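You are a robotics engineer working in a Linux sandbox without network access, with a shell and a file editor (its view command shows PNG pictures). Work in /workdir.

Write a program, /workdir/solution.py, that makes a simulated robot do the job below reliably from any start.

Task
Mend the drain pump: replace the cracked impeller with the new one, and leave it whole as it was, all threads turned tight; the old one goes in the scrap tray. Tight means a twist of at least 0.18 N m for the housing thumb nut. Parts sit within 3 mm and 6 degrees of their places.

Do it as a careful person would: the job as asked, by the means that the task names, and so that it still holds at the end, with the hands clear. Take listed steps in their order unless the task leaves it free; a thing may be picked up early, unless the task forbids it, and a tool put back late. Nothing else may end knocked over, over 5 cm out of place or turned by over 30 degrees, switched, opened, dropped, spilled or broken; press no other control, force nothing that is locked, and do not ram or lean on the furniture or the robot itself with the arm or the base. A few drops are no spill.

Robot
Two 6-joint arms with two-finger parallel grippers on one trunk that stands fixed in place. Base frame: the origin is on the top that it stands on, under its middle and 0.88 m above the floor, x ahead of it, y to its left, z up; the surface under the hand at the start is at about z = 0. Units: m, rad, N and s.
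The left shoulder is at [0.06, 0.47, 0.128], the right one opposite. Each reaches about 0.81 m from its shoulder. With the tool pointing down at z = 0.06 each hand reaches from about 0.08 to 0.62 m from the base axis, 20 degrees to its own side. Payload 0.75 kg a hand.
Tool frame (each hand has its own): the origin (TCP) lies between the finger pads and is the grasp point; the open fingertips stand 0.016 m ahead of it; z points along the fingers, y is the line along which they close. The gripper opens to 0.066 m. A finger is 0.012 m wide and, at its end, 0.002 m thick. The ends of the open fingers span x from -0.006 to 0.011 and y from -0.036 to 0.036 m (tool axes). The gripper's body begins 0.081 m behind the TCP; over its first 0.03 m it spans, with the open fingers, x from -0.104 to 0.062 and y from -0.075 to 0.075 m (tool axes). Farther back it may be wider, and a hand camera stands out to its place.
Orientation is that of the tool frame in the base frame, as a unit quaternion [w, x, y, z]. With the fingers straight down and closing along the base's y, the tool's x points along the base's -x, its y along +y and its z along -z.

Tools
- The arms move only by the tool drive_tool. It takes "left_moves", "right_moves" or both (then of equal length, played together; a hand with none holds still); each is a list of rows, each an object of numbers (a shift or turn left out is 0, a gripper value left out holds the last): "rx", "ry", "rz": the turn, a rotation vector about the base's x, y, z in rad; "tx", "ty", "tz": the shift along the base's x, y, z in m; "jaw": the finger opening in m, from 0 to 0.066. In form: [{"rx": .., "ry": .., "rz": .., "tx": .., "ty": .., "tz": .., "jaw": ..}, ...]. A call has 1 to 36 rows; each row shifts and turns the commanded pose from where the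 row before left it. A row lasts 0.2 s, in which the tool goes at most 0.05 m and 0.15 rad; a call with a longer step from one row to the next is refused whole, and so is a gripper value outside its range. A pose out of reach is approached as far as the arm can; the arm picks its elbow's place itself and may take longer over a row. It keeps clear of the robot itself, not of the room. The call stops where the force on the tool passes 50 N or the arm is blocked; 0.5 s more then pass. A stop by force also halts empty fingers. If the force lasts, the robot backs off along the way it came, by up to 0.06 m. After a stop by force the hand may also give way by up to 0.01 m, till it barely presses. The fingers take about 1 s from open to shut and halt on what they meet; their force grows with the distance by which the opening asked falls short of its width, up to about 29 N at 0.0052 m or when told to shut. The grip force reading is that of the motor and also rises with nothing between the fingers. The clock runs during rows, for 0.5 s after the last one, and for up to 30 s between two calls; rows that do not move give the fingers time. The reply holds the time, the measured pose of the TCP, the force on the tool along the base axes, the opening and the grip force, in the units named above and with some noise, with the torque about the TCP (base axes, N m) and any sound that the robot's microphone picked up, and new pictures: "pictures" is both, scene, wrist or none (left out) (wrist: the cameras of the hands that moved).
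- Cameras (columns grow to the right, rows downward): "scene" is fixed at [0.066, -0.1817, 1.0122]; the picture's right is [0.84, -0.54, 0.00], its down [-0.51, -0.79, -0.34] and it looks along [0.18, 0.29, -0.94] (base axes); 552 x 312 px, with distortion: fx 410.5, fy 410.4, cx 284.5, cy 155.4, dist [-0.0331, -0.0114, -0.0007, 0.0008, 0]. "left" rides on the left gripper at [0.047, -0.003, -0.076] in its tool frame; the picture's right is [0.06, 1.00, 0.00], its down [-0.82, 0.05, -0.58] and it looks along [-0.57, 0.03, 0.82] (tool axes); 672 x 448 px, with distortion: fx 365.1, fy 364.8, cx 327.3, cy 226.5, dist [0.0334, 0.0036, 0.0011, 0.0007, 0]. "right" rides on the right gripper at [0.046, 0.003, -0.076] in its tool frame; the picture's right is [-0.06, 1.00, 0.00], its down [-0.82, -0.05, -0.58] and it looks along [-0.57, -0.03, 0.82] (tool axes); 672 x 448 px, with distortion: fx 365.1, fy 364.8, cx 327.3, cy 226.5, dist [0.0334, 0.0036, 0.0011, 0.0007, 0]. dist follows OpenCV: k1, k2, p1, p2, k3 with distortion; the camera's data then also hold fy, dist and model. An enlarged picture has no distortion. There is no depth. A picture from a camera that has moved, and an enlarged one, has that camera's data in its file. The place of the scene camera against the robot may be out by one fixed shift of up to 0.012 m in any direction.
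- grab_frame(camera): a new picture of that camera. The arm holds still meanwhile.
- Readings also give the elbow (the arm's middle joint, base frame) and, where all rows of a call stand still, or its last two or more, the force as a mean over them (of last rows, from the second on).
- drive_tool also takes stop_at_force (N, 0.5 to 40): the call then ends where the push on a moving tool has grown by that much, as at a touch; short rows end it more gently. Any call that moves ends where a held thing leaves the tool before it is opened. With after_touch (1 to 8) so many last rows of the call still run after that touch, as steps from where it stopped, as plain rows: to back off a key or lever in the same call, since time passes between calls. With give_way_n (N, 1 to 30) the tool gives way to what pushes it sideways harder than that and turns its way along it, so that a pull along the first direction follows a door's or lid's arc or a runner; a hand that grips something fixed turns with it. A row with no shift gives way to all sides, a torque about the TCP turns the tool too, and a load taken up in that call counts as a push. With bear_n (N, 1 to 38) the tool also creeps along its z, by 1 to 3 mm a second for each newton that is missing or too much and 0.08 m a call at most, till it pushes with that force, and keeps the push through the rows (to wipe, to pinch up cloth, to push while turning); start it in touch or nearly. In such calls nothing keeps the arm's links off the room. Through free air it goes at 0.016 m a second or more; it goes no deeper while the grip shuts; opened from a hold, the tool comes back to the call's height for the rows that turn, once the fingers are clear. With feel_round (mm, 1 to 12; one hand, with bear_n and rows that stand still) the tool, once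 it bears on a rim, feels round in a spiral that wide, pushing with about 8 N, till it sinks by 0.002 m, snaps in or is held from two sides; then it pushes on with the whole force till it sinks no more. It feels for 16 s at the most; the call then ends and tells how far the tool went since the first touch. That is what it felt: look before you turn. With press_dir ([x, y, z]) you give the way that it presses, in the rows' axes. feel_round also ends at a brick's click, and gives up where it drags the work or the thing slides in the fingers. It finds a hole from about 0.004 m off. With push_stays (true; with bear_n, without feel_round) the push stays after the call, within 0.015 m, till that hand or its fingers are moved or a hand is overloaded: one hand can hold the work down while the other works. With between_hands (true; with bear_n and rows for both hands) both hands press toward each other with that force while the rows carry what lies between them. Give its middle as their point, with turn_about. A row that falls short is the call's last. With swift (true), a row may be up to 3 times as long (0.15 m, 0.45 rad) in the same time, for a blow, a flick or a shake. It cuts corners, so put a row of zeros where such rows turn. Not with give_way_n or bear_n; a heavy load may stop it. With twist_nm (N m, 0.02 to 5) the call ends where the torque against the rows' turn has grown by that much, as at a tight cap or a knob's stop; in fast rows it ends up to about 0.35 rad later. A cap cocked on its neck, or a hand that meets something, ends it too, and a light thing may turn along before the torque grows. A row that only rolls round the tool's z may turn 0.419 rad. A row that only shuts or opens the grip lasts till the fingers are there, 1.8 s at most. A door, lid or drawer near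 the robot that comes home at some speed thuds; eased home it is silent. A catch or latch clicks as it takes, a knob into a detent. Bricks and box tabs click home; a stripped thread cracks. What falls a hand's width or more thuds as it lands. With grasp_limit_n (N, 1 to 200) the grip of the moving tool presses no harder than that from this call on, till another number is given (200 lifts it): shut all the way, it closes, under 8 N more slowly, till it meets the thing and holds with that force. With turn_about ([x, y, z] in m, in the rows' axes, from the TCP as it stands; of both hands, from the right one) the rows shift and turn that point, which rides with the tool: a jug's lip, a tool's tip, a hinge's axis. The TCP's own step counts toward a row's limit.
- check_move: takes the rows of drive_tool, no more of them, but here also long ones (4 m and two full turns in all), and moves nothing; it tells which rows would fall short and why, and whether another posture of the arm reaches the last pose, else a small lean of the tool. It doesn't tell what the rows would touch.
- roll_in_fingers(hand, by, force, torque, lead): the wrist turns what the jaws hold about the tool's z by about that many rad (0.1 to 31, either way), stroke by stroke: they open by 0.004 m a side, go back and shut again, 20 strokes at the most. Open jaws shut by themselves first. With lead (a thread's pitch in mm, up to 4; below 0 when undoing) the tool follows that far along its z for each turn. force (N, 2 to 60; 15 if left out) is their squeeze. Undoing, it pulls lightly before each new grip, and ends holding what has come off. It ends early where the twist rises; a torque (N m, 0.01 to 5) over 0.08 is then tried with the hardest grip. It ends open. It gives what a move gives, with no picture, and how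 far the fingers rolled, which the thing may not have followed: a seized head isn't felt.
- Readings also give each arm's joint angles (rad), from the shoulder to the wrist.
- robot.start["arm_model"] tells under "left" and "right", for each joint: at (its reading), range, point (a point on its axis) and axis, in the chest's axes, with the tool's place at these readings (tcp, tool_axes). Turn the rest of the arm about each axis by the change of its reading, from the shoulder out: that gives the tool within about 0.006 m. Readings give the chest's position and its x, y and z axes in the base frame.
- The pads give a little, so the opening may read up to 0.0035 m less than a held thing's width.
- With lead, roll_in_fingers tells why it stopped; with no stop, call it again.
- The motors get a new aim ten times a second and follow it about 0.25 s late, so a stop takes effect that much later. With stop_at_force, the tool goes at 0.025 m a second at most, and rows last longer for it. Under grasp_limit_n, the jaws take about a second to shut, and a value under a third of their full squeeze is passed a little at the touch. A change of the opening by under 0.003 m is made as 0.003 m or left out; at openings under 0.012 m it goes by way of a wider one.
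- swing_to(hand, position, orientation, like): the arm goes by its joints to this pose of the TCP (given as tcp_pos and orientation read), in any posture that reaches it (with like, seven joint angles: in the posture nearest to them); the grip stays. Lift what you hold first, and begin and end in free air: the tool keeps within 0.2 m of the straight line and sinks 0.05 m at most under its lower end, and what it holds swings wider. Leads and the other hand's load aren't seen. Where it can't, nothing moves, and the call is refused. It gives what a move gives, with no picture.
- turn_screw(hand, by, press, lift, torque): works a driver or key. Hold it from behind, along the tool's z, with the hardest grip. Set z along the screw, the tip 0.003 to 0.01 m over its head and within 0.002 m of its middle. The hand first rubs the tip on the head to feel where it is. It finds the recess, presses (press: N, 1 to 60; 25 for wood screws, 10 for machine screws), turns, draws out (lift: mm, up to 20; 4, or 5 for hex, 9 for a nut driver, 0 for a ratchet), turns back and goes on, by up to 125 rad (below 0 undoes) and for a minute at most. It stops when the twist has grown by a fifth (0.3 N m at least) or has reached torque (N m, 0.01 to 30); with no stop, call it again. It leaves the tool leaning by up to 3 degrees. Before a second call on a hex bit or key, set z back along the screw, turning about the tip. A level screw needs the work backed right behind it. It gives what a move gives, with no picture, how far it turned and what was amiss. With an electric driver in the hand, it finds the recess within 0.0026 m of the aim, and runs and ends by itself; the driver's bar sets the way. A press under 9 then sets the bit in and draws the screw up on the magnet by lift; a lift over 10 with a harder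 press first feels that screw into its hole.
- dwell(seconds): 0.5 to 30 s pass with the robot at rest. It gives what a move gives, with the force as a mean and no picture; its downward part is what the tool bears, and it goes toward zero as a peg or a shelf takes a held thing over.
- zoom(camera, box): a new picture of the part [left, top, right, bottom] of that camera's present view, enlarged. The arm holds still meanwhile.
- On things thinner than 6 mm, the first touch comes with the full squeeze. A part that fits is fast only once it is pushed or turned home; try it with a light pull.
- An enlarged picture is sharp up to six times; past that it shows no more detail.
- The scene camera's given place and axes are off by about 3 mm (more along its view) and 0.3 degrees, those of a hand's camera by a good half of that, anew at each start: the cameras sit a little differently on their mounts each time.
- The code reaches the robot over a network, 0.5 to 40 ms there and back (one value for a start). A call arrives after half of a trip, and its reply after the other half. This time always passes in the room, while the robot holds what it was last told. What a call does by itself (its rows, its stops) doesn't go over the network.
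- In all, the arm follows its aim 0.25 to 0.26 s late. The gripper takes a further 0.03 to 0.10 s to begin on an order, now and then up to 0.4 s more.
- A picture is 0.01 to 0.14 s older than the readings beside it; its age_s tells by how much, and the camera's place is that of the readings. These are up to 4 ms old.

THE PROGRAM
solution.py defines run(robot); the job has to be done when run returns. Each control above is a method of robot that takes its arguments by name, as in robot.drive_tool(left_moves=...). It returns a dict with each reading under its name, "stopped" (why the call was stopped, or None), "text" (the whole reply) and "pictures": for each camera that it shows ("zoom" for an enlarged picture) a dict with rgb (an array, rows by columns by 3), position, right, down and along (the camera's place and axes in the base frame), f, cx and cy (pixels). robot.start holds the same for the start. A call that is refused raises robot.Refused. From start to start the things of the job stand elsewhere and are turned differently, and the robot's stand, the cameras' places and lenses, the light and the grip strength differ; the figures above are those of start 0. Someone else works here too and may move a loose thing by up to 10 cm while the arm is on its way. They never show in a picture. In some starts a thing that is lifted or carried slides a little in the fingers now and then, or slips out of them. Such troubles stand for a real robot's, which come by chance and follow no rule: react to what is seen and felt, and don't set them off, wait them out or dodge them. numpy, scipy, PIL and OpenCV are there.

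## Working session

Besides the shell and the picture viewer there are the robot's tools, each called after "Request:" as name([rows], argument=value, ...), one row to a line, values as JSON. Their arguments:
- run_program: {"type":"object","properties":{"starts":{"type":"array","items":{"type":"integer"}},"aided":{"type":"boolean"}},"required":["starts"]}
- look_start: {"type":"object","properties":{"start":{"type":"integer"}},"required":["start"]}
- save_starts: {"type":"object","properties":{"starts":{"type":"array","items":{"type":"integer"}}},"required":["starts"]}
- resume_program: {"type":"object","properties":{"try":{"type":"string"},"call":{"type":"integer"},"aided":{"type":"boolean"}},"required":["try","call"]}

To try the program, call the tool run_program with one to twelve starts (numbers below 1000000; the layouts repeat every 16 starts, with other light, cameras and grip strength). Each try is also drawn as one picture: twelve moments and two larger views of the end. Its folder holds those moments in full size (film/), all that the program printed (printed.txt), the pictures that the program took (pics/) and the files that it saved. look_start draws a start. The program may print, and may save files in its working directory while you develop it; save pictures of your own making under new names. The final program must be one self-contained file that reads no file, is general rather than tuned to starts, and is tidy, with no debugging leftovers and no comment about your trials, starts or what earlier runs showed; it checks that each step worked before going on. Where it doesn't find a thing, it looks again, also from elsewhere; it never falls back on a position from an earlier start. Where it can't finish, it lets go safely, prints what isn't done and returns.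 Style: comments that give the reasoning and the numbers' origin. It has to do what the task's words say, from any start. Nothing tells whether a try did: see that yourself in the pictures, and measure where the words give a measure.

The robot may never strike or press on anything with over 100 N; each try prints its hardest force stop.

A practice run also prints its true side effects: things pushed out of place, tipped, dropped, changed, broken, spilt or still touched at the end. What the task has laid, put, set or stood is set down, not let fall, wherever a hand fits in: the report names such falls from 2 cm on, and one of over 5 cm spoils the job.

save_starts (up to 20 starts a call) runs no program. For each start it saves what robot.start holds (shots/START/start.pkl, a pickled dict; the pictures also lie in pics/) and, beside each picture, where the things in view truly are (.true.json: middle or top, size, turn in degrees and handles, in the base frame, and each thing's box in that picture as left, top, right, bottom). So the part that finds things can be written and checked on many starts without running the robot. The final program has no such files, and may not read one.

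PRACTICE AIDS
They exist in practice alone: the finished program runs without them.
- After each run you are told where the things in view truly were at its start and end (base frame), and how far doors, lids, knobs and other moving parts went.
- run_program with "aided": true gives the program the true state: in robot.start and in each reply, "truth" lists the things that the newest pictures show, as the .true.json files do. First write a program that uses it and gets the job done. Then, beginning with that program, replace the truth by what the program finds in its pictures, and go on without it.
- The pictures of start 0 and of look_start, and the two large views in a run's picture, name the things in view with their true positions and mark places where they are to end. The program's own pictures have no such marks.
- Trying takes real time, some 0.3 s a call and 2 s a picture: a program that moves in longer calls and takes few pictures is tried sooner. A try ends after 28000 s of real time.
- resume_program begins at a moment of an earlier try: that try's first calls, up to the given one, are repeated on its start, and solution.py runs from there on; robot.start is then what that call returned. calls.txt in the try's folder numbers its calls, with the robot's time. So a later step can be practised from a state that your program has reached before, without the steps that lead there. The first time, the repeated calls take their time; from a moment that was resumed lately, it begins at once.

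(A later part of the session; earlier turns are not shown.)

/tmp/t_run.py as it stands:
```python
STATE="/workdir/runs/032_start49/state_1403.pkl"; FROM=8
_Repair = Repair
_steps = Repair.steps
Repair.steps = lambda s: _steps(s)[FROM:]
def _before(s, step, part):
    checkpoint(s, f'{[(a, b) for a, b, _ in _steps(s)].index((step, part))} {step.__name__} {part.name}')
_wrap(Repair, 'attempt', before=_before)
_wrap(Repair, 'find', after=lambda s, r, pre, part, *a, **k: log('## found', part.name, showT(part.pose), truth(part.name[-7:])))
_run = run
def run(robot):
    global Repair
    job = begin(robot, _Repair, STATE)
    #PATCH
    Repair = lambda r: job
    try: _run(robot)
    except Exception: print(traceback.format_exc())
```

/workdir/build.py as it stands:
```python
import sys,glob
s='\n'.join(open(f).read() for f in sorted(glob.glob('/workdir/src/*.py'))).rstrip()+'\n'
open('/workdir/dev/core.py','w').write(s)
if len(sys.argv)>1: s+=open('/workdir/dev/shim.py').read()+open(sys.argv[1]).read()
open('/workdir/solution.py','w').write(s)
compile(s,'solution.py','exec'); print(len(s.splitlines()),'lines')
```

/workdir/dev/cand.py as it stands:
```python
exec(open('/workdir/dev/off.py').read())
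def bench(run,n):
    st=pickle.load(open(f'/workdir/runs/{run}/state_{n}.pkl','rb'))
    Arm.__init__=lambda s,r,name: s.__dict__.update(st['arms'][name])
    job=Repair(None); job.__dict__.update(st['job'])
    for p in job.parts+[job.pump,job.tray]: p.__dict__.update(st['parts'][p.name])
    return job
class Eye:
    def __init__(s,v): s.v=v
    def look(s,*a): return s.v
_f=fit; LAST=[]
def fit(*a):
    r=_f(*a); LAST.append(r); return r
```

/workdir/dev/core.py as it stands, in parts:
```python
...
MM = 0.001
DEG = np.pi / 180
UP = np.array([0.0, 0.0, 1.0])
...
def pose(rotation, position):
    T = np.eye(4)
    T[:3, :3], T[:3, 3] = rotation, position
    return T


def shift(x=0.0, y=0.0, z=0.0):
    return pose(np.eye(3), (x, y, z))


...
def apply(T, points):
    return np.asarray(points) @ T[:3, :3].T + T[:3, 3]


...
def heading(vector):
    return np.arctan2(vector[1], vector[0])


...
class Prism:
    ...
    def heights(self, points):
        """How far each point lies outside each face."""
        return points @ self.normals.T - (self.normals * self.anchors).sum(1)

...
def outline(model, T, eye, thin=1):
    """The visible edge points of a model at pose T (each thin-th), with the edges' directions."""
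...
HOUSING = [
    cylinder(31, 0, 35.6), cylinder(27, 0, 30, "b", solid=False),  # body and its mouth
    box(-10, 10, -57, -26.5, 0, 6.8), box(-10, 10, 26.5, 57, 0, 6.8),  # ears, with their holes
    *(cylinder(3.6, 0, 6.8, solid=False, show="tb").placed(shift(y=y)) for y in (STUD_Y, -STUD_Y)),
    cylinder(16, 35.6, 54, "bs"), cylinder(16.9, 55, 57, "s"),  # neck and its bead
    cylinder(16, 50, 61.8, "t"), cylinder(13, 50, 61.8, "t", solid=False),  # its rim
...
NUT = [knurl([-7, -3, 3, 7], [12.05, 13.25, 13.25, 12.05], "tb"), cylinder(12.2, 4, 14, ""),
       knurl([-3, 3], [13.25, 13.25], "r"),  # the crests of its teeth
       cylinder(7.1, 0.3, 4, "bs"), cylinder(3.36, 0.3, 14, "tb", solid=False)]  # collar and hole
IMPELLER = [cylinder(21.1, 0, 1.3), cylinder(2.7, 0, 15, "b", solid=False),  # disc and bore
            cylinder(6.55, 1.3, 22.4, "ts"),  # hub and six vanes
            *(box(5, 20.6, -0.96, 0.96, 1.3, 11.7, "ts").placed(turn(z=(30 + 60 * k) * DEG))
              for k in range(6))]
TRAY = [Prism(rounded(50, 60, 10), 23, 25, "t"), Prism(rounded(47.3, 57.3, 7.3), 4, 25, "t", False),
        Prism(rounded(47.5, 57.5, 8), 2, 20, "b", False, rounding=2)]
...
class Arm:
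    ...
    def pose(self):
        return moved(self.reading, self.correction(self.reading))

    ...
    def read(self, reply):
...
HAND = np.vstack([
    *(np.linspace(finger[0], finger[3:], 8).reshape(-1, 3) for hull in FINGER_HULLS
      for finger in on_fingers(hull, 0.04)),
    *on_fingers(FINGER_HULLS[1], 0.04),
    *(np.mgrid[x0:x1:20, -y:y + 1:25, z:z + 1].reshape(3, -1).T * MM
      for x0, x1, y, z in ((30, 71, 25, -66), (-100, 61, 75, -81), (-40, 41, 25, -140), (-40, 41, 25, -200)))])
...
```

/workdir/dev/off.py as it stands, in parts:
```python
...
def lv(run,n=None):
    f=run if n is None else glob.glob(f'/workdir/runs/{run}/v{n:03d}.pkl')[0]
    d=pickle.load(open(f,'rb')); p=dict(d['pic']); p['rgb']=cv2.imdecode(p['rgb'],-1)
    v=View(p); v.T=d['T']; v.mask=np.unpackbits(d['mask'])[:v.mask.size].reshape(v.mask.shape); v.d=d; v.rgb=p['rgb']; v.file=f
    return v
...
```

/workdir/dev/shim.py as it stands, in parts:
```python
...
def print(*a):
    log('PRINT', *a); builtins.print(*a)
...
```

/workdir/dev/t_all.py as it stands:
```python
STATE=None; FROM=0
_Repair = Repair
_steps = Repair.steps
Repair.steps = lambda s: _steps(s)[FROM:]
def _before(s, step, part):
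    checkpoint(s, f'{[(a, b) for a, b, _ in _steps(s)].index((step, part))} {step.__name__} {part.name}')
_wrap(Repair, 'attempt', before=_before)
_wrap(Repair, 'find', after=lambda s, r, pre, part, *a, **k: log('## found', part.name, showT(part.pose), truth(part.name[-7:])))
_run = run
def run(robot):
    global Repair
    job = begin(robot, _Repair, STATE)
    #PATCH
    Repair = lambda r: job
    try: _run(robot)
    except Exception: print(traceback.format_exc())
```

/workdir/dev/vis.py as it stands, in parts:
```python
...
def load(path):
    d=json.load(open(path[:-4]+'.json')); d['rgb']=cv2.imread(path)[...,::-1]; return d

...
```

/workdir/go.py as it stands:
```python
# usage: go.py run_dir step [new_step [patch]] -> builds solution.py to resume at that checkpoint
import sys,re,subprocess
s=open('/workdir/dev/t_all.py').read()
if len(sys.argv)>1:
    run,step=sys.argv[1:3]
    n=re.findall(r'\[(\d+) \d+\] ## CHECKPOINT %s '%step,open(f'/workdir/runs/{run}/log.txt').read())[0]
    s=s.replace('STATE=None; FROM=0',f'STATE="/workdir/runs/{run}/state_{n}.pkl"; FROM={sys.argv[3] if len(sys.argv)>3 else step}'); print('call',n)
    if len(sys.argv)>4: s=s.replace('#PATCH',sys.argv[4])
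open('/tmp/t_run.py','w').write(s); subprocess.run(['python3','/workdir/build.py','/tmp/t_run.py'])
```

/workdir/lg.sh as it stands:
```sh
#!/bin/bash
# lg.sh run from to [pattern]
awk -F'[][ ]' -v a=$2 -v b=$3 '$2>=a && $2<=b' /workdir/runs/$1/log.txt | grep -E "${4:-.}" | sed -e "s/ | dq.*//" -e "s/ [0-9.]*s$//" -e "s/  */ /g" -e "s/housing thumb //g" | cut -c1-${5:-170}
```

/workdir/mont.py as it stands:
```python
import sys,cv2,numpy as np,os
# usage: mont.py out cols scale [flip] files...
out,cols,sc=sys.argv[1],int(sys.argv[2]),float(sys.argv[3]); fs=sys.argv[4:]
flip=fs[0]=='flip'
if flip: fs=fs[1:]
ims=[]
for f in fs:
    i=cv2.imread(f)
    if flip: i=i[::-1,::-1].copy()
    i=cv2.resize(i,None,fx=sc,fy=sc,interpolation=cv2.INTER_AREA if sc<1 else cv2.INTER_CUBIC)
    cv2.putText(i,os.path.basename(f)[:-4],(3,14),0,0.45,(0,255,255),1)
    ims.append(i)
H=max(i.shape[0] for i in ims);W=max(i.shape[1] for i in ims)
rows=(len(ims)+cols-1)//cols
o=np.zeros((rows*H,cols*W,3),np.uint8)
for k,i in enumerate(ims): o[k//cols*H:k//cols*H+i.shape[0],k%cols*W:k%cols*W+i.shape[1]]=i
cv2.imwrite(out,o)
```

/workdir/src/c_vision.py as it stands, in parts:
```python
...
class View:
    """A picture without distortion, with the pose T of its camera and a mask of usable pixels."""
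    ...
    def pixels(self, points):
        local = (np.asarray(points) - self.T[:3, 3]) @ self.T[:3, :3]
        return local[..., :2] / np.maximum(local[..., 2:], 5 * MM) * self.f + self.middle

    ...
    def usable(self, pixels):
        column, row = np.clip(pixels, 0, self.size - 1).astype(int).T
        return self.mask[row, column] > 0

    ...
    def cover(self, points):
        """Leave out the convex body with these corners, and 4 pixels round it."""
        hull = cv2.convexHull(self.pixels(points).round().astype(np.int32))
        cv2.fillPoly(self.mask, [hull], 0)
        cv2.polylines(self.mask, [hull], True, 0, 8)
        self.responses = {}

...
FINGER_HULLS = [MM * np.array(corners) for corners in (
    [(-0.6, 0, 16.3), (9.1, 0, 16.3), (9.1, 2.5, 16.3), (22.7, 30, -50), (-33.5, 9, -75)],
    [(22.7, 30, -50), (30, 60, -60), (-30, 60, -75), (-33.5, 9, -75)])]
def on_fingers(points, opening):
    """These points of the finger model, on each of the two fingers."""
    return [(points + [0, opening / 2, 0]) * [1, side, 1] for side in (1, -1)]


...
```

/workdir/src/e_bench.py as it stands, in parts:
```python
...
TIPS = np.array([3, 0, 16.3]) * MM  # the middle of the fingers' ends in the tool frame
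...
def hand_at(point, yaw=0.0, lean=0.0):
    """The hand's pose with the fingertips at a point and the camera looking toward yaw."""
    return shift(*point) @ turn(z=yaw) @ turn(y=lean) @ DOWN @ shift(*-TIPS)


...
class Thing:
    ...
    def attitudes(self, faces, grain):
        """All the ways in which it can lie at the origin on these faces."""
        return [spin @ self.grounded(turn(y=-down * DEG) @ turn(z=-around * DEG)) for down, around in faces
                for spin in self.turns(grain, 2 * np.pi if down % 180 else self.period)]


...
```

```bash
cd /workdir; ./lg.sh 033_start49 1403 1700 "fit|found|PRINT|plan|grip|lower" 170 | head -90; cat dev/t_drop.py 2>/dev/null | head -50; cat drop.py
```

```text
[1413 2023] fit v296 nut 0.78 [ 422. -138.1 4.9] yaw -5.4 tilt 1.4 
[1417 2028] fit v297 nut 0.77 [ 420. -138.7 2.5] yaw -5.6 tilt 1.3 
[1417 2028] fit v297 nut 0.82 [ 419.8 -138.3 20.4] yaw -5.6 tilt 178.7 
[1417 2028] ## found right thumb nut [ 419.8 -138.3 20.4] yaw -5.6 tilt 178.7 [('nut', [0.26, 0.104, 0.103], 180.0, 0), ('nut', [0.416, -0.141, 0.014], 62.0, 180)]
[1424 2036] ## plan right thumb nut right [ 414. -135. 26.] yaw 151 lean 20 | [ 286. -295. 29.] yaw 98 lean 52 |
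[1429 2046] fit v300 nut 0.96 [ 419.9 -135.8 21. ] yaw -5.2 tilt 179.0 
[1432 2049] fit v301 nut 0.94 [ 419.8 -135.7 20.7] yaw -5.1 tilt 178.7 
[1433 2049] fit v302 nut 0.98 [ 419.8 -135.7 20.7] yaw -5.1 tilt 178.7 
[1436 2051] fit v303 nut 0.95 [ 419.6 -135.6 20.5] yaw -5.2 tilt 179.2 
[1437 2053] ## grip right thumb nut 0.0241
[1464 2088] ## lower True [ -1.1 -0.8 -16.5] [-0.7 0.1 -0.2] 13.7
[1477 2106] fit v305 nut 0.23 [224.5 -54.9 -7.6] yaw 19.6 tilt 18.1 
[1478 2106] fit v306 nut 0.27 [ 532.2 -124.2 7.7] yaw -1.2 tilt 27.3 
[1479 2106] fit v307 nut 0.36 [ 543.6 -191.6 -5.7] yaw 2.7 tilt 28.2 
[1480 2106] fit v308 nut 0.37 [ 302.8 -294.2 -18.3] yaw -1.4 tilt 26.7 
[1481 2106] fit v309 nut 0.90 [ 290.7 -293.1 9.9] yaw 177.3 tilt 91.1 
[1485 2114] fit v310 nut 0.90 [ 288.9 -293.6 7.8] yaw 179.8 tilt 90.8 
[1485 2114] fit v310 nut 0.80 [ 285.8 -275.9 7.5] yaw 179.8 tilt 89.2 
[1485 2114] ## found right thumb nut [ 288.9 -293.6 7.8] yaw 179.8 tilt 90.8 [('nut', [0.26, 0.104, 0.103], 180.0, 0), ('nut', [0.284, -0.29, 0.008], 10.0, 90)]
[1491 2121] ## plan right thumb nut right [ 287. -284. 19.] yaw 100 lean 10 | [ 432. -305. 27.] yaw 58 lean 52 |
[1496 2129] fit v313 nut 0.95 [ 289.6 -293.5 7.1] yaw 170.3 tilt 91.5 
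[1499 2132] fit v314 nut 0.92 [ 289.3 -293. 6.9] yaw 171.4 tilt 91.4 
[1500 2132] fit v315 nut 0.92 [ 289.3 -293. 6.9] yaw 170.8 tilt 91.5 
[1503 2135] fit v316 nut 0.91 [ 289.3 -292.6 6.9] yaw 169.6 tilt 91.6 
[1507 2138] fit v317 nut 0.92 [ 289. -292.9 7.1] yaw 169.6 tilt 91.6 
[1510 2140] fit v318 nut 0.91 [ 288.9 -292.8 7.4] yaw 169.9 tilt 91.5 
[1511 2142] ## grip right thumb nut 0.0241
[1535 2176] ## lower True [ -3.5 0. -16.7] [-0.1 1. 0.4] 8.9
[1547 2191] fit v320 nut 0.78 [ 438.8 -305.6 -2.6] yaw -5.1 tilt 0.9 
[1550 2195] fit v321 nut 0.72 [ 437.5 -305.9 -5.3] yaw -5.2 tilt 1.3 
[1550 2195] fit v321 nut 0.38 [ 435.7 -305.5 15.4] yaw -5.0 tilt 174.2 
[1550 2195] ## found right thumb nut [ 437.5 -305.9 -5.3] yaw -5.2 tilt 1.3 [('nut', [0.26, 0.104, 0.103], 180.0, 0), ('nut', [0.434, -0.307, 0.002], -32.0, 0)]
[1550 2195] ## plan right thumb nut right [ 437. -306. 17.] yaw 45 lean 14 | [259. 15. 116.] yaw 88 lean 15 |
[1555 2202] fit v322 nut 0.85 [ 437.3 -304.7 -5.3] yaw -5.3 tilt 1.4 
[1558 2204] fit v323 nut 0.87 [ 437.2 -304.2 -5.1] yaw -5.3 tilt 1.2 
[1559 2204] fit v324 nut 0.87 [ 437.2 -304.2 -5.1] yaw -5.3 tilt 1.2 
[1562 2207] fit v325 nut 0.92 [ 437. -303.9 -5.2] yaw -5.4 tilt 1.4 
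[1565 2209] fit v326 nut 0.87 [ 437. -303.8 -5.3] yaw -5.2 tilt 1.3 
[1566 2211] ## grip right thumb nut 0.0236
[1572 2217] fit v327 nut 0.90 [ 438.6 -303.3 17.9] yaw -4.4 tilt 1.0 
[1583 2232] fit v328 pump 0.79 [261.1 62.6 86.7] yaw -2.3 tilt 0.9 
[1586 2235] fit v329 pump 0.81 [261.6 62.8 86.3] yaw -2.3 tilt 0.6 
[1589 2238] fit v330 pump 0.81 [260.9 62.9 86. ] yaw -1.8 tilt 0.1 
[1590 2238] fit v331 nut 0.94 [258.9 14.5 115.9] yaw 38.5 tilt 0.6 
[1591 2238] fit v332 pump 0.78 [261. 62.9 86.1] yaw -1.8 tilt 0.1 
[1594 2241] fit v333 pump 0.80 [261.1 63. 86.1] yaw -1.9 tilt 0.3 
[1597 2244] fit v334 pump 0.81 [261. 62.8 86.3] yaw -1.7 tilt 0.1 
[1604 2254] ## lower True [-1.6 -2.7 -6.2] [ 0.6 0.5 -0.2] 7.9
[1606 2254] fit v335 nut 0.91 [261.2 18.6 103.4] yaw 38.3 tilt 0.7 
[1607 2254] fit v336 pump 0.83 [261.1 63.1 85.8] yaw -1.9 tilt 0.2 
[1610 2257] fit v337 pump 0.77 [261.2 62.9 86.2] yaw -2.0 tilt 0.2 
[1613 2260] fit v338 pump 0.78 [260.9 62.7 86.2] yaw -1.8 tilt 0.1 
[1616 2262] fit v339 pump 0.83 [261. 63.2 86. ] yaw -1.8 tilt 0.1 
[1623 2271] ## lower True [ 0.1 0.7 -2.6] [ 1. 0.4 -0.1] 8.9
[1625 2272] fit v340 nut 0.95 [259.4 15.4 99.7] yaw 38.4 tilt 0.4 
[1626 2272] fit v341 pump 0.85 [261.3 62.9 86.2] yaw -2.0 tilt 0.1 
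[1633 2280] fit v342 pump 0.87 [261.4 62.6 85.4] yaw -1.8 tilt 0.4 
[1636 2282] fit v343 pump 0.84 [260.8 62.9 86.1] yaw -1.7 tilt 0.1 
[1637 2282] fit v344 pump 0.86 [261.1 62.9 86.1] yaw -1.8 tilt 0.0 
[1640 2286] fit v345 pump 0.80 [261.3 63. 86.1] yaw -2.1 tilt 0.1 
[1644 2290] fit v346 pump 0.85 [261.1 63.1 86.2] yaw -1.8 tilt 0.1 
[1645 2290] fit v347 pump 0.86 [261.1 62.9 86.1] yaw -1.9 tilt 0.0 
[1649 2294] fit v348 pump 0.76 [261. 62.7 85.8] yaw -1.8 tilt 0.0 
[1652 2296] fit v349 pump 0.81 [261. 62.7 86.1] yaw -1.9 tilt 0.1 
[1653 2296] fit v350 nut 0.89 [259.2 15.6 99.5] yaw 38.5 tilt 0.1 
[1657 2318] fit v351 pump 0.79 [261.3 63.1 86.1] yaw -1.9 tilt 0.0 
[1658 2318] fit v352 nut 0.93 [259.3 15.6 98.6] yaw 40.9 tilt 0.1 
[1662 2339] fit v353 pump 0.80 [260.9 62.7 86.1] yaw -1.8 tilt 0.1 
[1663 2339] fit v354 nut 0.92 [259.3 15.6 97.7] yaw 34.1 tilt 0.1 
[1667 2360] fit v355 pump 0.76 [261.1 63.1 86. ] yaw -1.8 tilt 0.1 
[1670 2363] fit v356 pump 0.78 [261.2 62.9 86.2] yaw -2.0 tilt 0.3 
[1671 2363] fit v357 nut 0.93 [259.3 15.6 96.9] yaw 40.9 tilt 0.3 
[1675 2384] fit v358 pump 0.78 [260.8 62.8 86.1] yaw -1.8 tilt 0.2 
[1676 2384] fit v359 nut 0.93 [259.3 15.7 95.9] yaw 33.4 tilt 0.2 
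[1680 2404] fit v360 pump 0.78 [261. 63. 86.] yaw -1.9 tilt 0.1 
[1681 2404] fit v361 nut 0.92 [259.2 15.6 95.1] yaw 31.5 tilt 0.2 
[1685 2425] fit v362 pump 0.81 [261.1 62.8 86.4] yaw -1.8 tilt 0.1 
[1686 2425] fit v363 nut 0.92 [259.3 15.6 94.2] yaw 33.3 tilt 0.2 
STATE=None; SEED=0
def run(robot):
    Impeller.faces = [(0, 0)]
    job = begin(robot, Repair, STATE); rng = np.random.default_rng(SEED)
    for part in (job.new, job.housing, job.nuts[0], job.nuts[1], job.old):
        try:
            if part is job.new: job.find(part, part.pose[:3, 3])
            side = np.sign(part.pose[1, 3] - 0.02)
            spots = job.free_spots(part, job.pump.pose[:2, 3] + (0.1, 0.2 * side))
            arm = job.left if side > 0 else job.right
            opts = []
            for k in range(6 if part.model is IMPELLER else 12):
                yaw = heading(part.pose[:, 0]) + k * (60 if part.model is IMPELLER else 30) * DEG
                g = hand_at(apply(part.pose, part.tips * UP), yaw, 30 * DEG) @ shift(z=2 * MM)
                if part is job.housing: g = shift(z=0.008) @ g
                if part.model is NUT: g = shift(z=0.002) @ g
                if arm.reaches(g): opts.append((job.effort(arm, part, g) + rng.uniform(0, .5), g))
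            g = min(opts, key=lambda e: e[0])[1]
            hs = [hand_at(T[:3, 3] + (0, 0, 0.08 if part is job.housing else 0.05), y * DEG, (-92 if part is job.housing else -82) * DEG) for T in spots for y in range(0, 360, 20)]
            h = min((h for h in hs if arm.reaches(h)), key=lambda h: job.effort(arm, part, h))
            job.pick_up(part, (arm, g, h))
            job.travel(arm, h); arm.release(); arm.go(arm.pose @ shift(z=-0.04)); part.lost = True
        except Exception: print(traceback.format_exc()); job.let_go()
    for arm, view in job.look_round(np.array([0.3, -0.3])): log('## wide', view.n, truth('imp', 'nut', 'p housing'))
    checkpoint(job, '5 dropped')
import sys,re,subprocess
run,step,seed=sys.argv[1:4]
n=re.findall(r'\[(\d+) \d+\] ## CHECKPOINT %s '%step,open(f'/workdir/runs/{run}/log.txt').read())[0]
open('/tmp/t_run.py','w').write(open('/workdir/dev/t_drop.py').read().replace('STATE=None; SEED=0',f'STATE="/workdir/runs/{run}/state_{n}.pkl"; SEED={seed}')); print('call',n)
subprocess.run(['python3','/workdir/build.py','/tmp/t_run.py'])
```

```bash
cd /workdir; python3 go.py 030_start60 5
```

```text
1558 lines
call 711
```

Request:
resume_program(try="030_start60", call=711, aided=true)

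```text
start 60: the program ran to its end; ended at 2149 s after 506 calls; force stops 0; side effects: none; picture: runs/034_start60/film.png
truly, at the start (base frame, m): pump housing middle [0.248, 0.046, 0.118], turned -94.0 degrees; new impeller middle [0.444, 0.207, 0.004], turned 71.0 degrees; housing thumb nut middle [0.272, 0.091, 0.101], turned -94.0 degrees; housing thumb nut middle [0.265, -0.002, 0.101], turned -94.0 degrees; cracked impeller middle [0.268, 0.044, 0.106], turned -94.0 degrees; drainer scrap top [0.271, -0.116, 0.009], turned -94.0 degrees; drain pump motor middle [0.268, 0.044, 0.057], turned -94.0 degrees; scrap tray middle [0.271, -0.116, 0.017], turned -94.0 degrees; drain pump work board middle [0.35, -0.002, -0.001], turned -94.0 degrees; order card middle [0.476, 0.009, 0.534], turned 176.0 degrees; sponge middle [0.48, -0.1, 0.549]; bag of socks middle [0.594, 0.174, 0.542]; clothes peg middle [0.567, 0.027, 0.541], turned -92.0 degrees; counter zero key middle [0.506, -0.222, 0.026], slid to -0.0 (shut 0.0, open 0.003); drain pump leaflet middle [0.634, 0.139, 0.126], turned -93.0 degrees; clothes peg jaw middle [0.584, 0.031, 0.541], turned to -0.0 degrees (shut 0.0, open 16.0)
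truly, at the end (base frame, m): pump housing middle [0.253, 0.38, 0.02], turned -2.0 degrees; new impeller middle [0.268, 0.045, 0.106], turned -34.0 degrees; housing thumb nut middle [0.387, 0.26, 0.006], turned 92.0 degrees; housing thumb nut middle [0.37, -0.24, 0.0], turned 127.0 degrees; cracked impeller middle [0.416, -0.068, 0.016], turned -6.0 degrees; drainer scrap top [0.271, -0.116, 0.009], turned -94.0 degrees; print key middle [0.496, -0.504, 0.091], slid to -0.0 (shut 0.0, open 0.003); wash card middle [0.22, -0.544, -0.006], turned -179.0 degrees; wash card middle [0.35, -0.543, -0.006], turned -102.0 degrees; token counter switch middle [0.496, -0.256, 0.022], turned to -0.0 degrees (shut 0.0, open 40.0); ticket printer lid middle [0.571, -0.509, 0.094], turned to -0.0 degrees (shut 0.0, open 100.0); counter zero key middle [0.506, -0.222, 0.026], slid to -0.0 (shut 0.0, open 0.003); scrap tray middle [0.271, -0.116, 0.017], turned -94.0 degrees; ticket roll middle [0.571, -0.509, 0.056], turned 86.0 degrees; token counter weighing pan middle [0.585, -0.21, 0.078], slid to 0.0 (shut -0.002, open 0.024); drain pump motor middle [0.268, 0.045, 0.057], turned -94.0 degrees
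truly, parts that move: counter zero key slides from 0 (shut) to 3 (open) mm: -0 at the start, -0 to -0 on the way, -0 at the end; clothes peg jaw turns from 0 (shut) to 16 (open) degrees: -0 at the start, -0 to -0 on the way, -0 at the end; token counter switch turns from 0 (shut) to 40 (open) degrees: -0 at the start, -0 to -0 on the way, -0 at the end; ticket printer lid turns from 0 (shut) to 100 (open) degrees: -0 at the start, -0 to -0 on the way, -0 at the end; token counter weighing pan slides from -2 (shut) to 24 (open) mm: 0 at the start, 0 to 0 on the way, 0 at the end; sealer time dial turns from 0 (shut) to 180 (open) degrees: 60 at the start, 60 to 60 on the way, 60 at the end; sealer arm turns from 0 (shut) to 20 (open) degrees: -0 at the start, -0 to -0 on the way, -0 at the end; print key slides from 0 (shut) to 3 (open) mm: -0 at the start, -0 to -0 on the way, -0 at the end
Setback: the housing is not where it was.
Setback: the housing is not where it was.
Setback: the housing is not where it was.
Setback: the housing is not where it was.
Setback: the housing is not where it was.
Setback: the housing is not where it was.
Setback: the housing is not where it was.
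Setback: the housing is not where it was.
Setback: the housing is not where it was.
Setback: the housing is not where it was.
Given up: the housing is not where it was. Not done: put on the housing; fasten the left thumb nut; fasten the right thumb nut; check the tray for the cracked impeller
```

```bash
cd /workdir; ./lg.sh 034_start60 711 1000 "fit.*hous|found|PRINT|plan|grip|lower|CHECK" 190 | head -70
```

```text
[711 1143] ## CHECKPOINT 5 put_on new impeller
[719 1152] ## found new impeller [489.1 279.5 -9.3] yaw 29.5 tilt 0.2 [('new impeller', [0.488, 0.281, 0.004], 60.0, 0), ('cracked impeller', [0.416, -0.068, 0.016], -6.0, 0)]
[719 1152] ## plan new impeller left [492. 278. 23.] yaw -31 lean 0 | [266. 36. 125.] yaw -95 lean 0 |
[736 1170] ## grip new impeller 0.0114
[769 1204] ## lower False [ 0.2 -0.5 -0.9] [-0.9 -1.1 0.1] 0.5
[779 1214] ## lower True [-0.2 0.6 -5.7] [ 0.3 -0. 0. ] 11.5
[793 1227] ## CHECKPOINT 6 put_on housing
[799 1235] fit v181 housing 0.18 [223.1 113.1 7.9] yaw -159.3 tilt 1.9 
[800 1235] fit v182 housing 0.16 [394.4 239.3 -71.5] yaw -90.7 tilt 16.2 
[801 1235] fit v183 housing 0.20 [254.7 356.8 -3.1] yaw -110.5 tilt 2.6 
[802 1235] fit v184 housing 0.32 [169.5 288.5 246.4] yaw 21.1 tilt 111.9 
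[803 1235] fit v185 housing 0.89 [278.8 368.2 43. ] yaw -76.6 tilt 126.6 
[806 1263] fit v186 housing 0.91 [280.4 369.9 43.7] yaw -77.2 tilt 126.8 
[806 1263] fit v186 housing 0.81 [280.4 369.9 43.7] yaw 102.8 tilt 126.8 
[806 1263] ## found housing [280.4 369.9 43.7] yaw -77.2 tilt 126.8 [('pump housing', [0.253, 0.38, 0.02], -2.0, 127), ('nut', [0.387, 0.26, 0.006], 92.0, 90), ('nut', [0.37, -0.24, 0.0], 12
[812 1270] ## plan housing left [235. 351. 22.] yaw -158 lean 20 | [459. 344. 91.] yaw -5 lean 52 |
[817 1279] fit v189 housing 0.70 [283.5 361.7 49.8] yaw -78.5 tilt 129.0 
[818 1279] fit v190 housing 0.68 [283.6 361.3 50.2] yaw -78.2 tilt 129.5 
[818 1279] PRINT Setback: the housing is not where it was.
[829 1295] fit v192 housing 0.17 [223.4 113.8 5.1] yaw -171.0 tilt 1.0 
[830 1295] fit v193 housing 0.14 [364. 257.2 -40.2] yaw 71.9 tilt 10.5 
[831 1295] fit v194 housing 0.27 [584.6 120.7 5.5] yaw -175.3 tilt 2.0 
[832 1295] fit v195 housing 0.21 [255.3 359.8 -7.6] yaw -93.0 tilt 1.8 
[833 1295] fit v196 housing 0.39 [248.2 148.6 55.6] yaw 12.9 tilt 120.6 
[834 1295] fit v197 housing 0.41 [280.5 369.2 44.5] yaw -178.3 tilt 122.7 
[835 1295] fit v198 housing 0.32 [236.5 529.4 70.6] yaw 12.8 tilt 125.2 
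[836 1295] fit v199 housing 0.30 [399.7 199.1 36.7] yaw -100.8 tilt 116.1 
[840 1323] fit v201 housing 0.21 [334.1 50.8 -79.6] yaw 33.9 tilt 14.0 
[841 1323] fit v202 housing 0.15 [361.1 248.2 -50.1] yaw 66.1 tilt 25.4 
[842 1323] fit v203 housing 0.28 [274. 366.2 4.4] yaw -172.5 tilt 2.8 
[843 1323] fit v204 housing 0.36 [321.2 231. 105.6] yaw 22.6 tilt 116.0 
[844 1323] fit v205 housing 0.39 [309.4 532. 60.4] yaw -11.4 tilt 126.6 
[845 1323] fit v206 housing 0.24 [321.4 149.3 81.3] yaw -100.5 tilt 114.8 
[846 1323] fit v207 housing 0.40 [294. 379.5 6.4] yaw -25.1 tilt 122.5 
[850 1346] fit v209 housing 0.23 [215.4 121.1 24.3] yaw -94.3 tilt 7.0 
[851 1346] fit v210 housing 0.31 [541.8 14.1 5. ] yaw 171.1 tilt 2.4 
[852 1346] fit v211 housing 0.28 [548.6 124.4 4.5] yaw -129.6 tilt 4.3 
[853 1346] fit v212 housing 0.11 [123.6 383.4 4.5] yaw 135.5 tilt 2.0 
[854 1346] fit v213 housing 0.51 [416.5 179.5 6. ] yaw 175.2 tilt 90.6 
[855 1346] fit v214 housing 0.56 [518.8 94.3 52.9] yaw 126.1 tilt 116.8 
[858 1381] fit v215 housing 0.36 [538.1 85.6 59.5] yaw 129.9 tilt 113.4 
[859 1381] fit v216 housing 0.44 [574.7 -4.3 40.8] yaw 178.8 tilt 123.0 
[864 1386] fit v219 housing 0.31 [267.4 104.1 116.7] yaw -158.4 tilt 9.2 
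[865 1386] fit v220 housing 0.31 [256.6 362.3 11. ] yaw 173.4 tilt 1.3 
[866 1386] fit v221 housing 0.28 [529. 295.5 51.5] yaw -94.2 tilt 119.9 
[867 1386] fit v222 housing 0.33 [325.6 31. 26.6] yaw 25.5 tilt 116.4 
[868 1386] fit v223 housing 0.67 [421.4 180.4 23.6] yaw 177.2 tilt 91.1 
[871 1409] fit v224 housing 0.67 [454.4 176.9 -12.4] yaw 174.8 tilt 88.7 
[871 1409] fit v224 housing 0.61 [ 503.3 180. -313.9] yaw -3.9 tilt 88.7 
[872 1409] fit v225 housing 0.00 [267.3 344.1 65.4] yaw 174.9 tilt 180.0 
[876 1414] fit v227 housing 0.35 [270.5 47.8 87.2] yaw 17.5 tilt 5.4 
[877 1414] fit v228 housing 0.30 [289.6 -79.5 6.8] yaw 31.6 tilt 3.3 
[878 1414] fit v229 housing 0.52 [299.9 -74. 110.1] yaw 49.3 tilt 110.3 
[879 1414] fit v230 housing 0.62 [577.3 71.5 44.6] yaw -2.6 tilt 89.8 
[882 1441] fit v231 housing 0.69 [578.3 69.2 44.3] yaw 176.9 tilt 90.1 
[882 1441] fit v231 housing 0.70 [580.2 68.6 41. ] yaw -2.0 tilt 89.2 
[883 1441] fit v232 housing 0.67 [416.8 151.4 77.4] yaw 165.3 tilt 110.1 
[886 1444] fit v233 housing 0.66 [387. 171.8 79.3] yaw 173.3 tilt 97.3 
[886 1444] fit v233 housing 0.66 [400.1 170.4 81.9] yaw -6.5 tilt 97.3 
[887 1444] fit v234 housing 0.00 [272.9 44.7 65.4] yaw -152.3 tilt 180.0 
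[891 1450] fit v236 housing 0.38 [299.1 35.8 -2.1] yaw 123.6 tilt 1.8 
[892 1450] fit v237 housing 0.28 [534.1 17. 13.9] yaw -173.3 tilt 1.6 
[893 1450] fit v238 housing 0.51 [564.5 73.5 39.6] yaw -177.9 tilt 89.2 
[894 1450] fit v239 housing 0.38 [283.2 39.2 59.4] yaw -57.1 tilt 175.9 
[895 1450] fit v240 housing 0.36 [ 202.8 -126.5 45.4] yaw -128.6 tilt 123.4 
[896 1450] fit v241 housing 0.37 [ 582.2 -165.8 14.7] yaw 11.9 tilt 114.9 
[902 1493] fit v243 housing 0.29 [552.8 -37.2 -13.4] yaw -90.6 tilt 6.2 
[903 1493] fit v244 housing 0.39 [260.1 7.6 85.7] yaw -14.5 tilt 3.2 
[904 1493] fit v245 housing 0.21 [294.8 -97.3 -7.3] yaw 87.4 tilt 6.9 
[905 1493] fit v246 housing 0.17 [ 358.2 -226.5 -32.3] yaw 86.6 tilt 11.7 
```

```bash
cd /workdir; R=runs/034_start60; python3 mont.py /tmp/m.png 3 0.8 $R/v185.jpg $R/v186.jpg $R/v189.jpg $R/v190.jpg $R/v197.jpg $R/v207.jpg $R/v224.jpg $R/v231.jpg $R/v233.jpg; ./lg.sh 034_start60 800 1300 "found|PRINT|plan" 120 | head -40
```

```text
[806 1263] ## found housing [280.4 369.9 43.7] yaw -77.2 tilt 126.8 [('pump housing', [0.253, 0.38, 0.02], -2.0, 127), (
[812 1270] ## plan housing left [235. 351. 22.] yaw -158 lean 20 | [459. 344. 91.] yaw -5 lean 52 |
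[818 1279] PRINT Setback: the housing is not where it was.
[956 1649] ## found housing [280.3 370. 44. ] yaw -77.2 tilt 126.7 [('pump housing', [0.253, 0.38, 0.02], -2.0, 127), ('
[962 1655] ## plan housing left [235. 352. 22.] yaw -158 lean 20 | [459. 349. 91.] yaw -5 lean 52 |
[969 1666] PRINT Setback: the housing is not where it was.
[987 1709] ## found housing [279.9 369.7 43.9] yaw -77.2 tilt 126.7 [('pump housing', [0.253, 0.38, 0.02], -2.0, 127), (
[994 1717] ## plan housing left [234. 351. 22.] yaw -158 lean 20 | [459. 349. 91.] yaw -5 lean 52 |
[1000 1727] PRINT Setback: the housing is not where it was.
[1017 1768] ## found housing [279.7 370.2 43.6] yaw -77.1 tilt 126.6 [('pump housing', [0.253, 0.38, 0.02], -2.0, 127), 
[1023 1775] ## plan housing left [234. 352. 22.] yaw -158 lean 20 | [459. 344. 91.] yaw -5 lean 52 |
[1030 1786] PRINT Setback: the housing is not where it was.
[1047 1826] ## found housing [279.9 369.7 43.8] yaw -77.1 tilt 126.6 [('pump housing', [0.253, 0.38, 0.02], -2.0, 127), 
[1054 1834] ## plan housing left [234. 351. 22.] yaw -158 lean 20 | [459. 349. 91.] yaw -5 lean 52 |
[1060 1844] PRINT Setback: the housing is not where it was.
[1077 1884] ## found housing [280.2 370.1 43.8] yaw -77.2 tilt 126.7 [('pump housing', [0.253, 0.38, 0.02], -2.0, 127), 
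[1083 1891] ## plan housing left [235. 352. 22.] yaw -158 lean 20 | [459. 344. 91.] yaw -5 lean 52 |
[1089 1901] PRINT Setback: the housing is not where it was.
[1109 1943] ## found housing [280.2 369.9 44.2] yaw -77.2 tilt 126.8 [('pump housing', [0.253, 0.38, 0.02], -2.0, 127), 
[1115 1950] ## plan housing left [235. 352. 22.] yaw -158 lean 20 | [459. 349. 91.] yaw -5 lean 52 |
[1121 1960] PRINT Setback: the housing is not where it was.
[1138 2001] ## found housing [280.2 369.5 43.7] yaw -77.2 tilt 126.7 [('pump housing', [0.253, 0.38, 0.02], -2.0, 127), 
[1144 2008] ## plan housing left [235. 351. 22.] yaw -158 lean 20 | [459. 344. 91.] yaw -5 lean 52 |
[1150 2018] PRINT Setback: the housing is not where it was.
[1169 2059] ## found housing [280. 370.1 43.8] yaw -77.2 tilt 126.7 [('pump housing', [0.253, 0.38, 0.02], -2.0, 127), (
[1175 2066] ## plan housing left [234. 352. 22.] yaw -158 lean 20 | [459. 344. 91.] yaw -5 lean 52 |
[1181 2075] PRINT Setback: the housing is not where it was.
[1197 2118] ## found housing [280.2 370.2 43.7] yaw -77.2 tilt 126.7 [('pump housing', [0.253, 0.38, 0.02], -2.0, 127), 
[1203 2125] ## plan housing left [235. 352. 22.] yaw -158 lean 20 | [459. 344. 91.] yaw -5 lean 52 |
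[1209 2135] PRINT Setback: the housing is not where it was.
[1209 2135] PRINT Given up: the housing is not where it was. Not done: put on the housing; fasten the left thumb nut; fa
```

View /tmp/m.png

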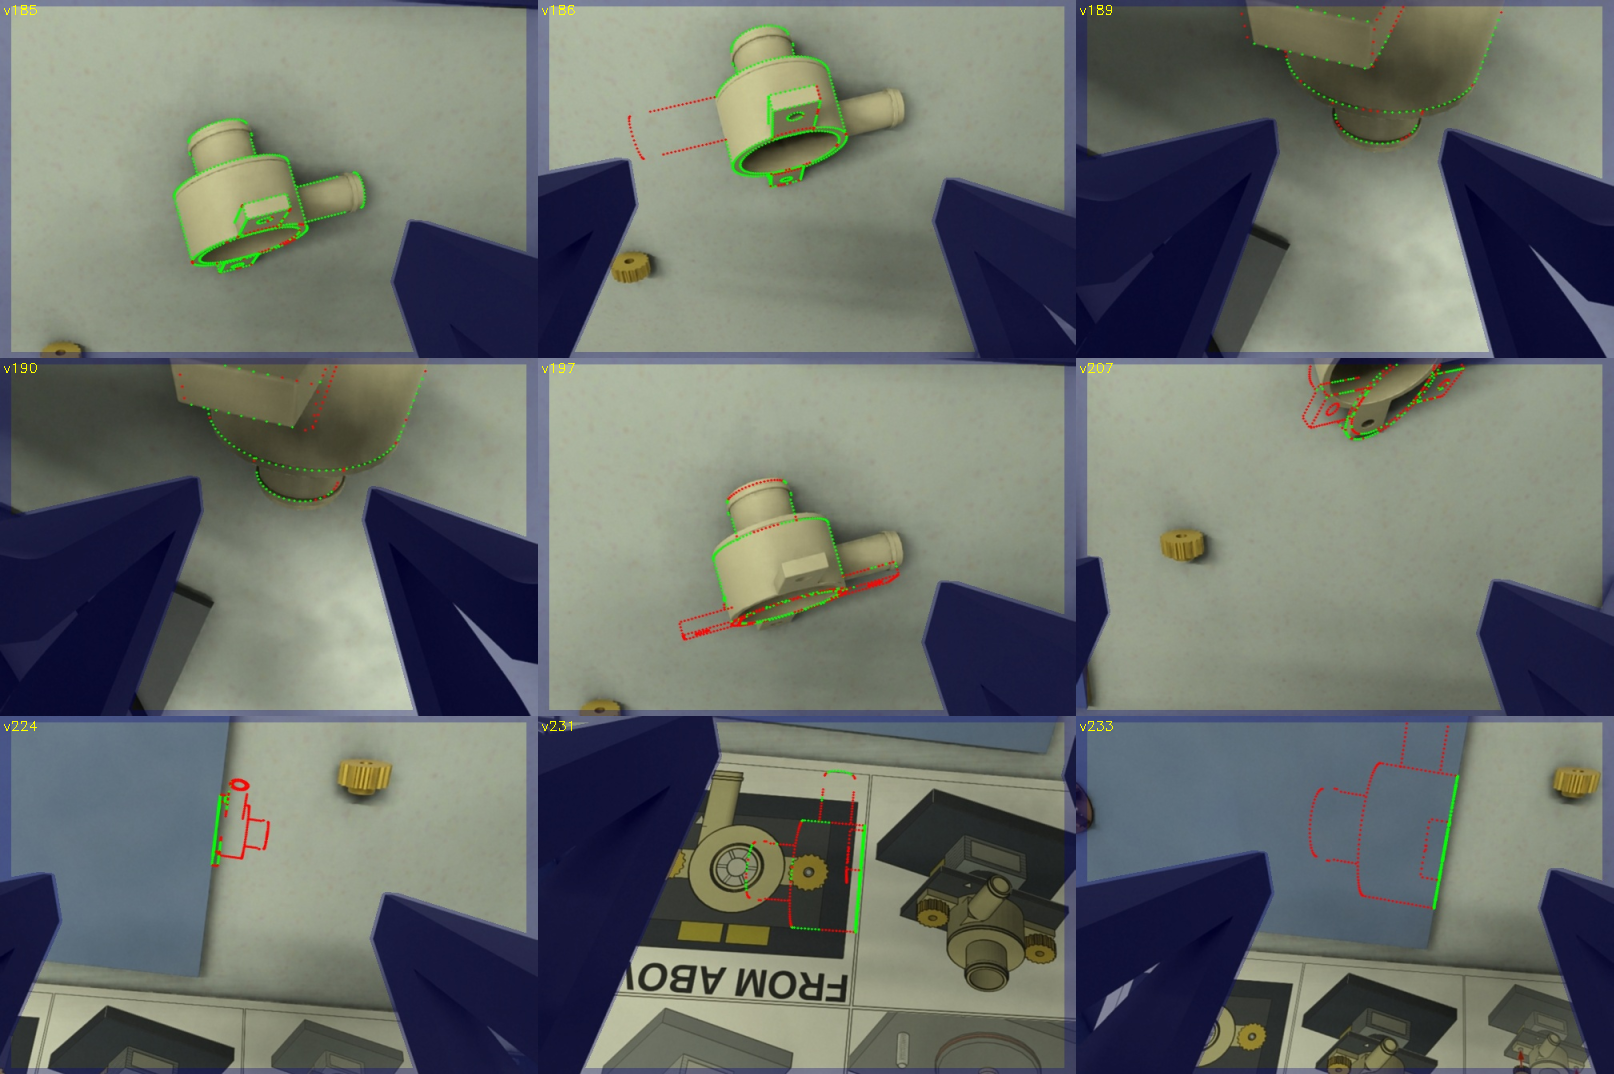

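```bash
cd /workdir; cat > /tmp/sim.py <<'EOF'
exec(open('/workdir/dev/cand.py').read())
job=bench('034_start60',793); arm=job.left
st=pickle.load(open('/workdir/runs/034_start60/state_793.pkl','rb')); pic=st['lens']['left']
def view_at(T,opening):
    v=View(pic); v.T=T@arm.mount
    for hull in FINGER_HULLS:
        for c in on_fingers(hull,opening): v.cover(apply(T,c))
    return v
body=HAND[HAND[:,2]<-0.045]
for part in (job.housing,job.new,job.nuts[0]):
  for face in part.faces:
    part.pose=part.attitudes([face],1)[0]; out=[]
    waist=apply(part.pose,part.waist*UP)
    for lean in (35,20,5,-10,-25):
        g=hand_at(waist,heading(part.pose[:,2]),lean*DEG)@shift(z=5*MM); g=shift(z=max(5.5*MM-apply(g,TIPS)[2],0))@g
        if face[0]==0: g=hand_at(part.tips*UP,part.facing or 0,lean*DEG)
        cnt=[]
        for back in (.04,.025,0):
            v=view_at(g@shift(z=-back),part.width+.018); u=v.usable(v.pixels(outline(part.model,part.pose,v.T[:3,3])[0])); cnt.append(int(u.sum()))
        room=min(p.heights(apply(inv(part.pose)@g,body)).max(1).min() for p in part.model if p.solid)
        out.append(f'{lean}: {cnt}/{len(u)} room {room*1000:.0f}')
    print(part.name[-7:],face,' | '.join(out))
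R=pickle.load(open('/tmp/sc2.pkl','rb')); M=dict(nut=NUT,housing=HOUSING,imp=IMPELLER,tray=TRAY); O=[]
for r in R:
    if r[1] in M and r[3]>.5:
        d=pickle.load(open(r[0],'rb')); v=lv(r[0]); u=v.usable(v.pixels(outline(M[r[1]],d['fitT'],v.T[:3,3])[0]))
        if u.sum()<130 or u.mean()<.4: O.append((r[1],int(u.sum()),round(u.mean(),2),r[0][14:],np.array(r[3:])))
for o in sorted(O,key=lambda o:o[:2])[:60]: print(*o)
EOF
python3 /tmp/sim.py
```

```text
housing (0, 0) 35: [293, 256, 234]/332 room 28 | 20: [305, 304, 285]/390 room 32 | 5: [383, 357, 319]/422 room 43 | -10: [400, 384, 334]/484 room 47 | -25: [419, 403, 369]/492 room 49
housing (90, 158) 35: [238, 235, 236]/439 room 32 | 20: [179, 168, 170]/365 room 23 | 5: [131, 115, 102]/311 room 10 | -10: [140, 104, 62]/494 room -0 | -25: [145, 137, 91]/454 room -4
housing (90, 202) 35: [274, 277, 279]/487 room 23 | 20: [180, 173, 179]/409 room 12 | 5: [134, 119, 78]/241 room 4 | -10: [130, 109, 46]/443 room 0 | -25: [166, 168, 95]/434 room 7
housing (120, 135) 35: [131, 114, 102]/273 room 24 | 20: [136, 121, 79]/477 room 14 | 5: [206, 183, 106]/455 room 9 | -10: [212, 178, 111]/449 room 3 | -25: [190, 115, 76]/364 room 4
housing (120, 180) 35: [132, 133, 105]/292 room 8 | 20: [139, 123, 80]/522 room -0 | 5: [139, 151, 96]/450 room 11 | -10: [224, 209, 119]/439 room 5 | -25: [308, 224, 99]/399 room -2
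housing (120, 225) 35: [140, 133, 97]/254 room 12 | 20: [143, 98, 69]/456 room 4 | 5: [167, 161, 93]/432 room 2 | -10: [192, 154, 84]/421 room 1 | -25: [173, 129, 79]/364 room -7
housing (121, 310) 35: [116, 114, 106]/246 room 23 | 20: [118, 119, 77]/434 room 14 | 5: [194, 190, 106]/427 room 8 | -10: [195, 170, 119]/432 room 5 | -25: [193, 126, 84]/359 room 4
housing (127, 76) 35: [110, 107, 90]/238 room 16 | 20: [135, 137, 88]/429 room 7 | 5: [197, 176, 131]/411 room 10 | -10: [206, 147, 79]/354 room 12 | -25: [165, 159, 94]/361 room 6
housing (180, 0) 35: [292, 205, 94]/389 room 9 | 20: [219, 176, 98]/398 room 13 | 5: [273, 234, 119]/441 room 11 | -10: [175, 154, 136]/450 room 13 | -25: [261, 253, 214]/520 room 9
mpeller (0, 0) 35: [275, 261, 200]/247 room 44 | 20: [229, 200, 201]/244 room 48 | 5: [278, 278, 235]/275 room 56 | -10: [269, 265, 227]/255 room 55 | -25: [254, 251, 227]/246 room 55
mpeller (92, 30) 35: [237, 235, 207]/207 room 38 | 20: [198, 206, 202]/202 room 37 | 5: [205, 204, 201]/201 room 37 | -10: [200, 195, 180]/180 room 42 | -25: [173, 163, 154]/154 room 43
mpeller (138, 0) 35: [192, 187, 169]/169 room 41 | 20: [162, 145, 140]/140 room 43 | 5: [141, 137, 131]/131 room 45 | -10: [128, 98, 83]/83 room 40 | -25: [83, 83, 84]/84 room 46
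mpeller (180, 0) 35: [133, 126, 83]/83 room 41 | 20: [83, 83, 83]/83 room 43 | 5: [129, 131, 133]/133 room 54 | -10: [141, 141, 141]/141 room 53 | -25: [165, 167, 172]/172 room 45
umb nut (0, 0) 35: [189, 183, 139]/139 room 53 | 20: [88, 88, 93]/93 room 44 | 5: [183, 183, 183]/183 room 55 | -10: [196, 195, 195]/195 room 54 | -25: [207, 207, 201]/201 room 51
umb nut (90, 0) 35: [229, 231, 231]/231 room 52 | 20: [186, 186, 242]/242 room 42 | 5: [243, 242, 242]/242 room 51 | -10: [244, 249, 249]/249 room 56 | -25: [257, 251, 245]/245 room 51
umb nut (180, 0) 35: [237, 223, 146]/146 room 50 | 20: [132, 132, 143]/143 room 46 | 5: [230, 232, 231]/231 room 54 | -10: [245, 245, 245]/245 room 54 | -25: [257, 257, 251]/251 room 53
housing 102 0.39 032_start49/v230.pkl [  0.941   0.906 122.729   0.476   0.146   0.051]
housing 103 0.4 032_start49/v231.pkl [  0.922   0.899 122.676   0.476   0.146   0.051]
housing 107 0.37 032_start49/v227.pkl [  0.897   0.885 122.642   0.477   0.147   0.052]
housing 114 0.41 032_start49/v228.pkl [  0.939   0.933 122.618   0.476   0.147   0.052]
housing 114 0.41 032_start49/v229.pkl [  0.939   0.919 122.612   0.476   0.147   0.052]
imp 72 0.87 032_start49/v169.pkl [  0.889   0.873 176.767   0.376   0.265   0.018]
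imp 83 1.0 032_start49/v170.pkl [  0.904   0.903 177.913   0.376   0.266   0.018]
imp 83 1.0 032_start49/v171.pkl [  0.88    0.866 177.942   0.376   0.266   0.018]
imp 83 1.0 032_start49/v172.pkl [  0.855   0.812 178.942   0.377   0.265   0.018]
imp 92 0.34 032_start49/v163.pkl [ 0.587  0.462 29.451  0.264  0.067  0.099]
nut 72 0.82 025_start10/v344.pkl [1.    1.    4.089 0.222 0.102 0.115]
nut 72 0.82 025_start10/v355.pkl [1.    1.    0.843 0.222 0.1   0.114]
nut 73 0.83 025_start10/v366.pkl [1.    1.    2.318 0.222 0.098 0.115]
nut 77 0.82 025_start10/v294.pkl [ 0.974  0.957  2.709  0.213 -0.254  0.017]
nut 77 0.82 025_start10/v301.pkl [0.987 0.975 0.857 0.223 0.101 0.126]
nut 77 0.82 025_start10/v311.pkl [0.987 0.975 1.757 0.223 0.1   0.116]
nut 77 0.82 025_start10/v322.pkl [0.987 0.975 2.103 0.223 0.101 0.115]
nut 77 0.82 025_start10/v333.pkl [0.987 0.975 1.595 0.223 0.1   0.114]
nut 88 1.0 025_start10/v287.pkl [ 1.     1.     1.129  0.197 -0.27  -0.006]
nut 88 1.0 025_start10/v291.pkl [ 1.     1.     1.292  0.197 -0.269 -0.005]
nut 88 1.0 030_start60/v133.pkl [ 1.     1.     0.083  0.306  0.273 -0.01 ]
nut 88 1.0 030_start60/v134.pkl [ 1.     1.     0.047  0.306  0.273 -0.01 ]
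nut 88 1.0 030_start60/v140.pkl [ 1.     1.     0.409  0.267 -0.274 -0.001]
nut 92 1.0 025_start10/v289.pkl [ 0.989  0.979  1.102  0.197 -0.269 -0.006]
nut 92 1.0 031_start53/v134.pkl [ 0.978  0.958  1.399  0.228 -0.296 -0.009]
nut 93 1.0 025_start10/v286.pkl [ 0.989  0.98   1.401  0.197 -0.27  -0.005]
nut 93 1.0 025_start10/v293.pkl [ 0.989  0.98   1.167  0.197 -0.27  -0.005]
nut 94 1.0 029_start49/v140.pkl [ 0.979  0.961  2.351  0.211 -0.283 -0.006]
nut 94 1.0 029_start49/v141.pkl [ 0.979  0.962  2.347  0.211 -0.283 -0.006]
nut 94 1.0 029_start49/v142.pkl [ 0.979  0.962  2.659  0.211 -0.283 -0.006]
nut 95 1.0 025_start10/v292.pkl [ 0.979  0.96   1.193  0.197 -0.27  -0.006]
nut 95 1.0 029_start49/v134.pkl [ 0.979  0.965  2.746  0.262  0.319 -0.001]
nut 98 1.0 025_start10/v288.pkl [ 0.99   0.981  1.211  0.197 -0.27  -0.006]
nut 98 1.0 025_start10/v290.pkl [ 1.     1.     1.192  0.197 -0.27  -0.006]
tray 62 0.12 025_start19/v013.pkl [ 0.726  0.726 79.109  0.556  0.308 -0.027]
tray 204 0.38 025_start17/v024.pkl [ 0.732  0.118 62.287  0.494  0.292 -0.212]
```

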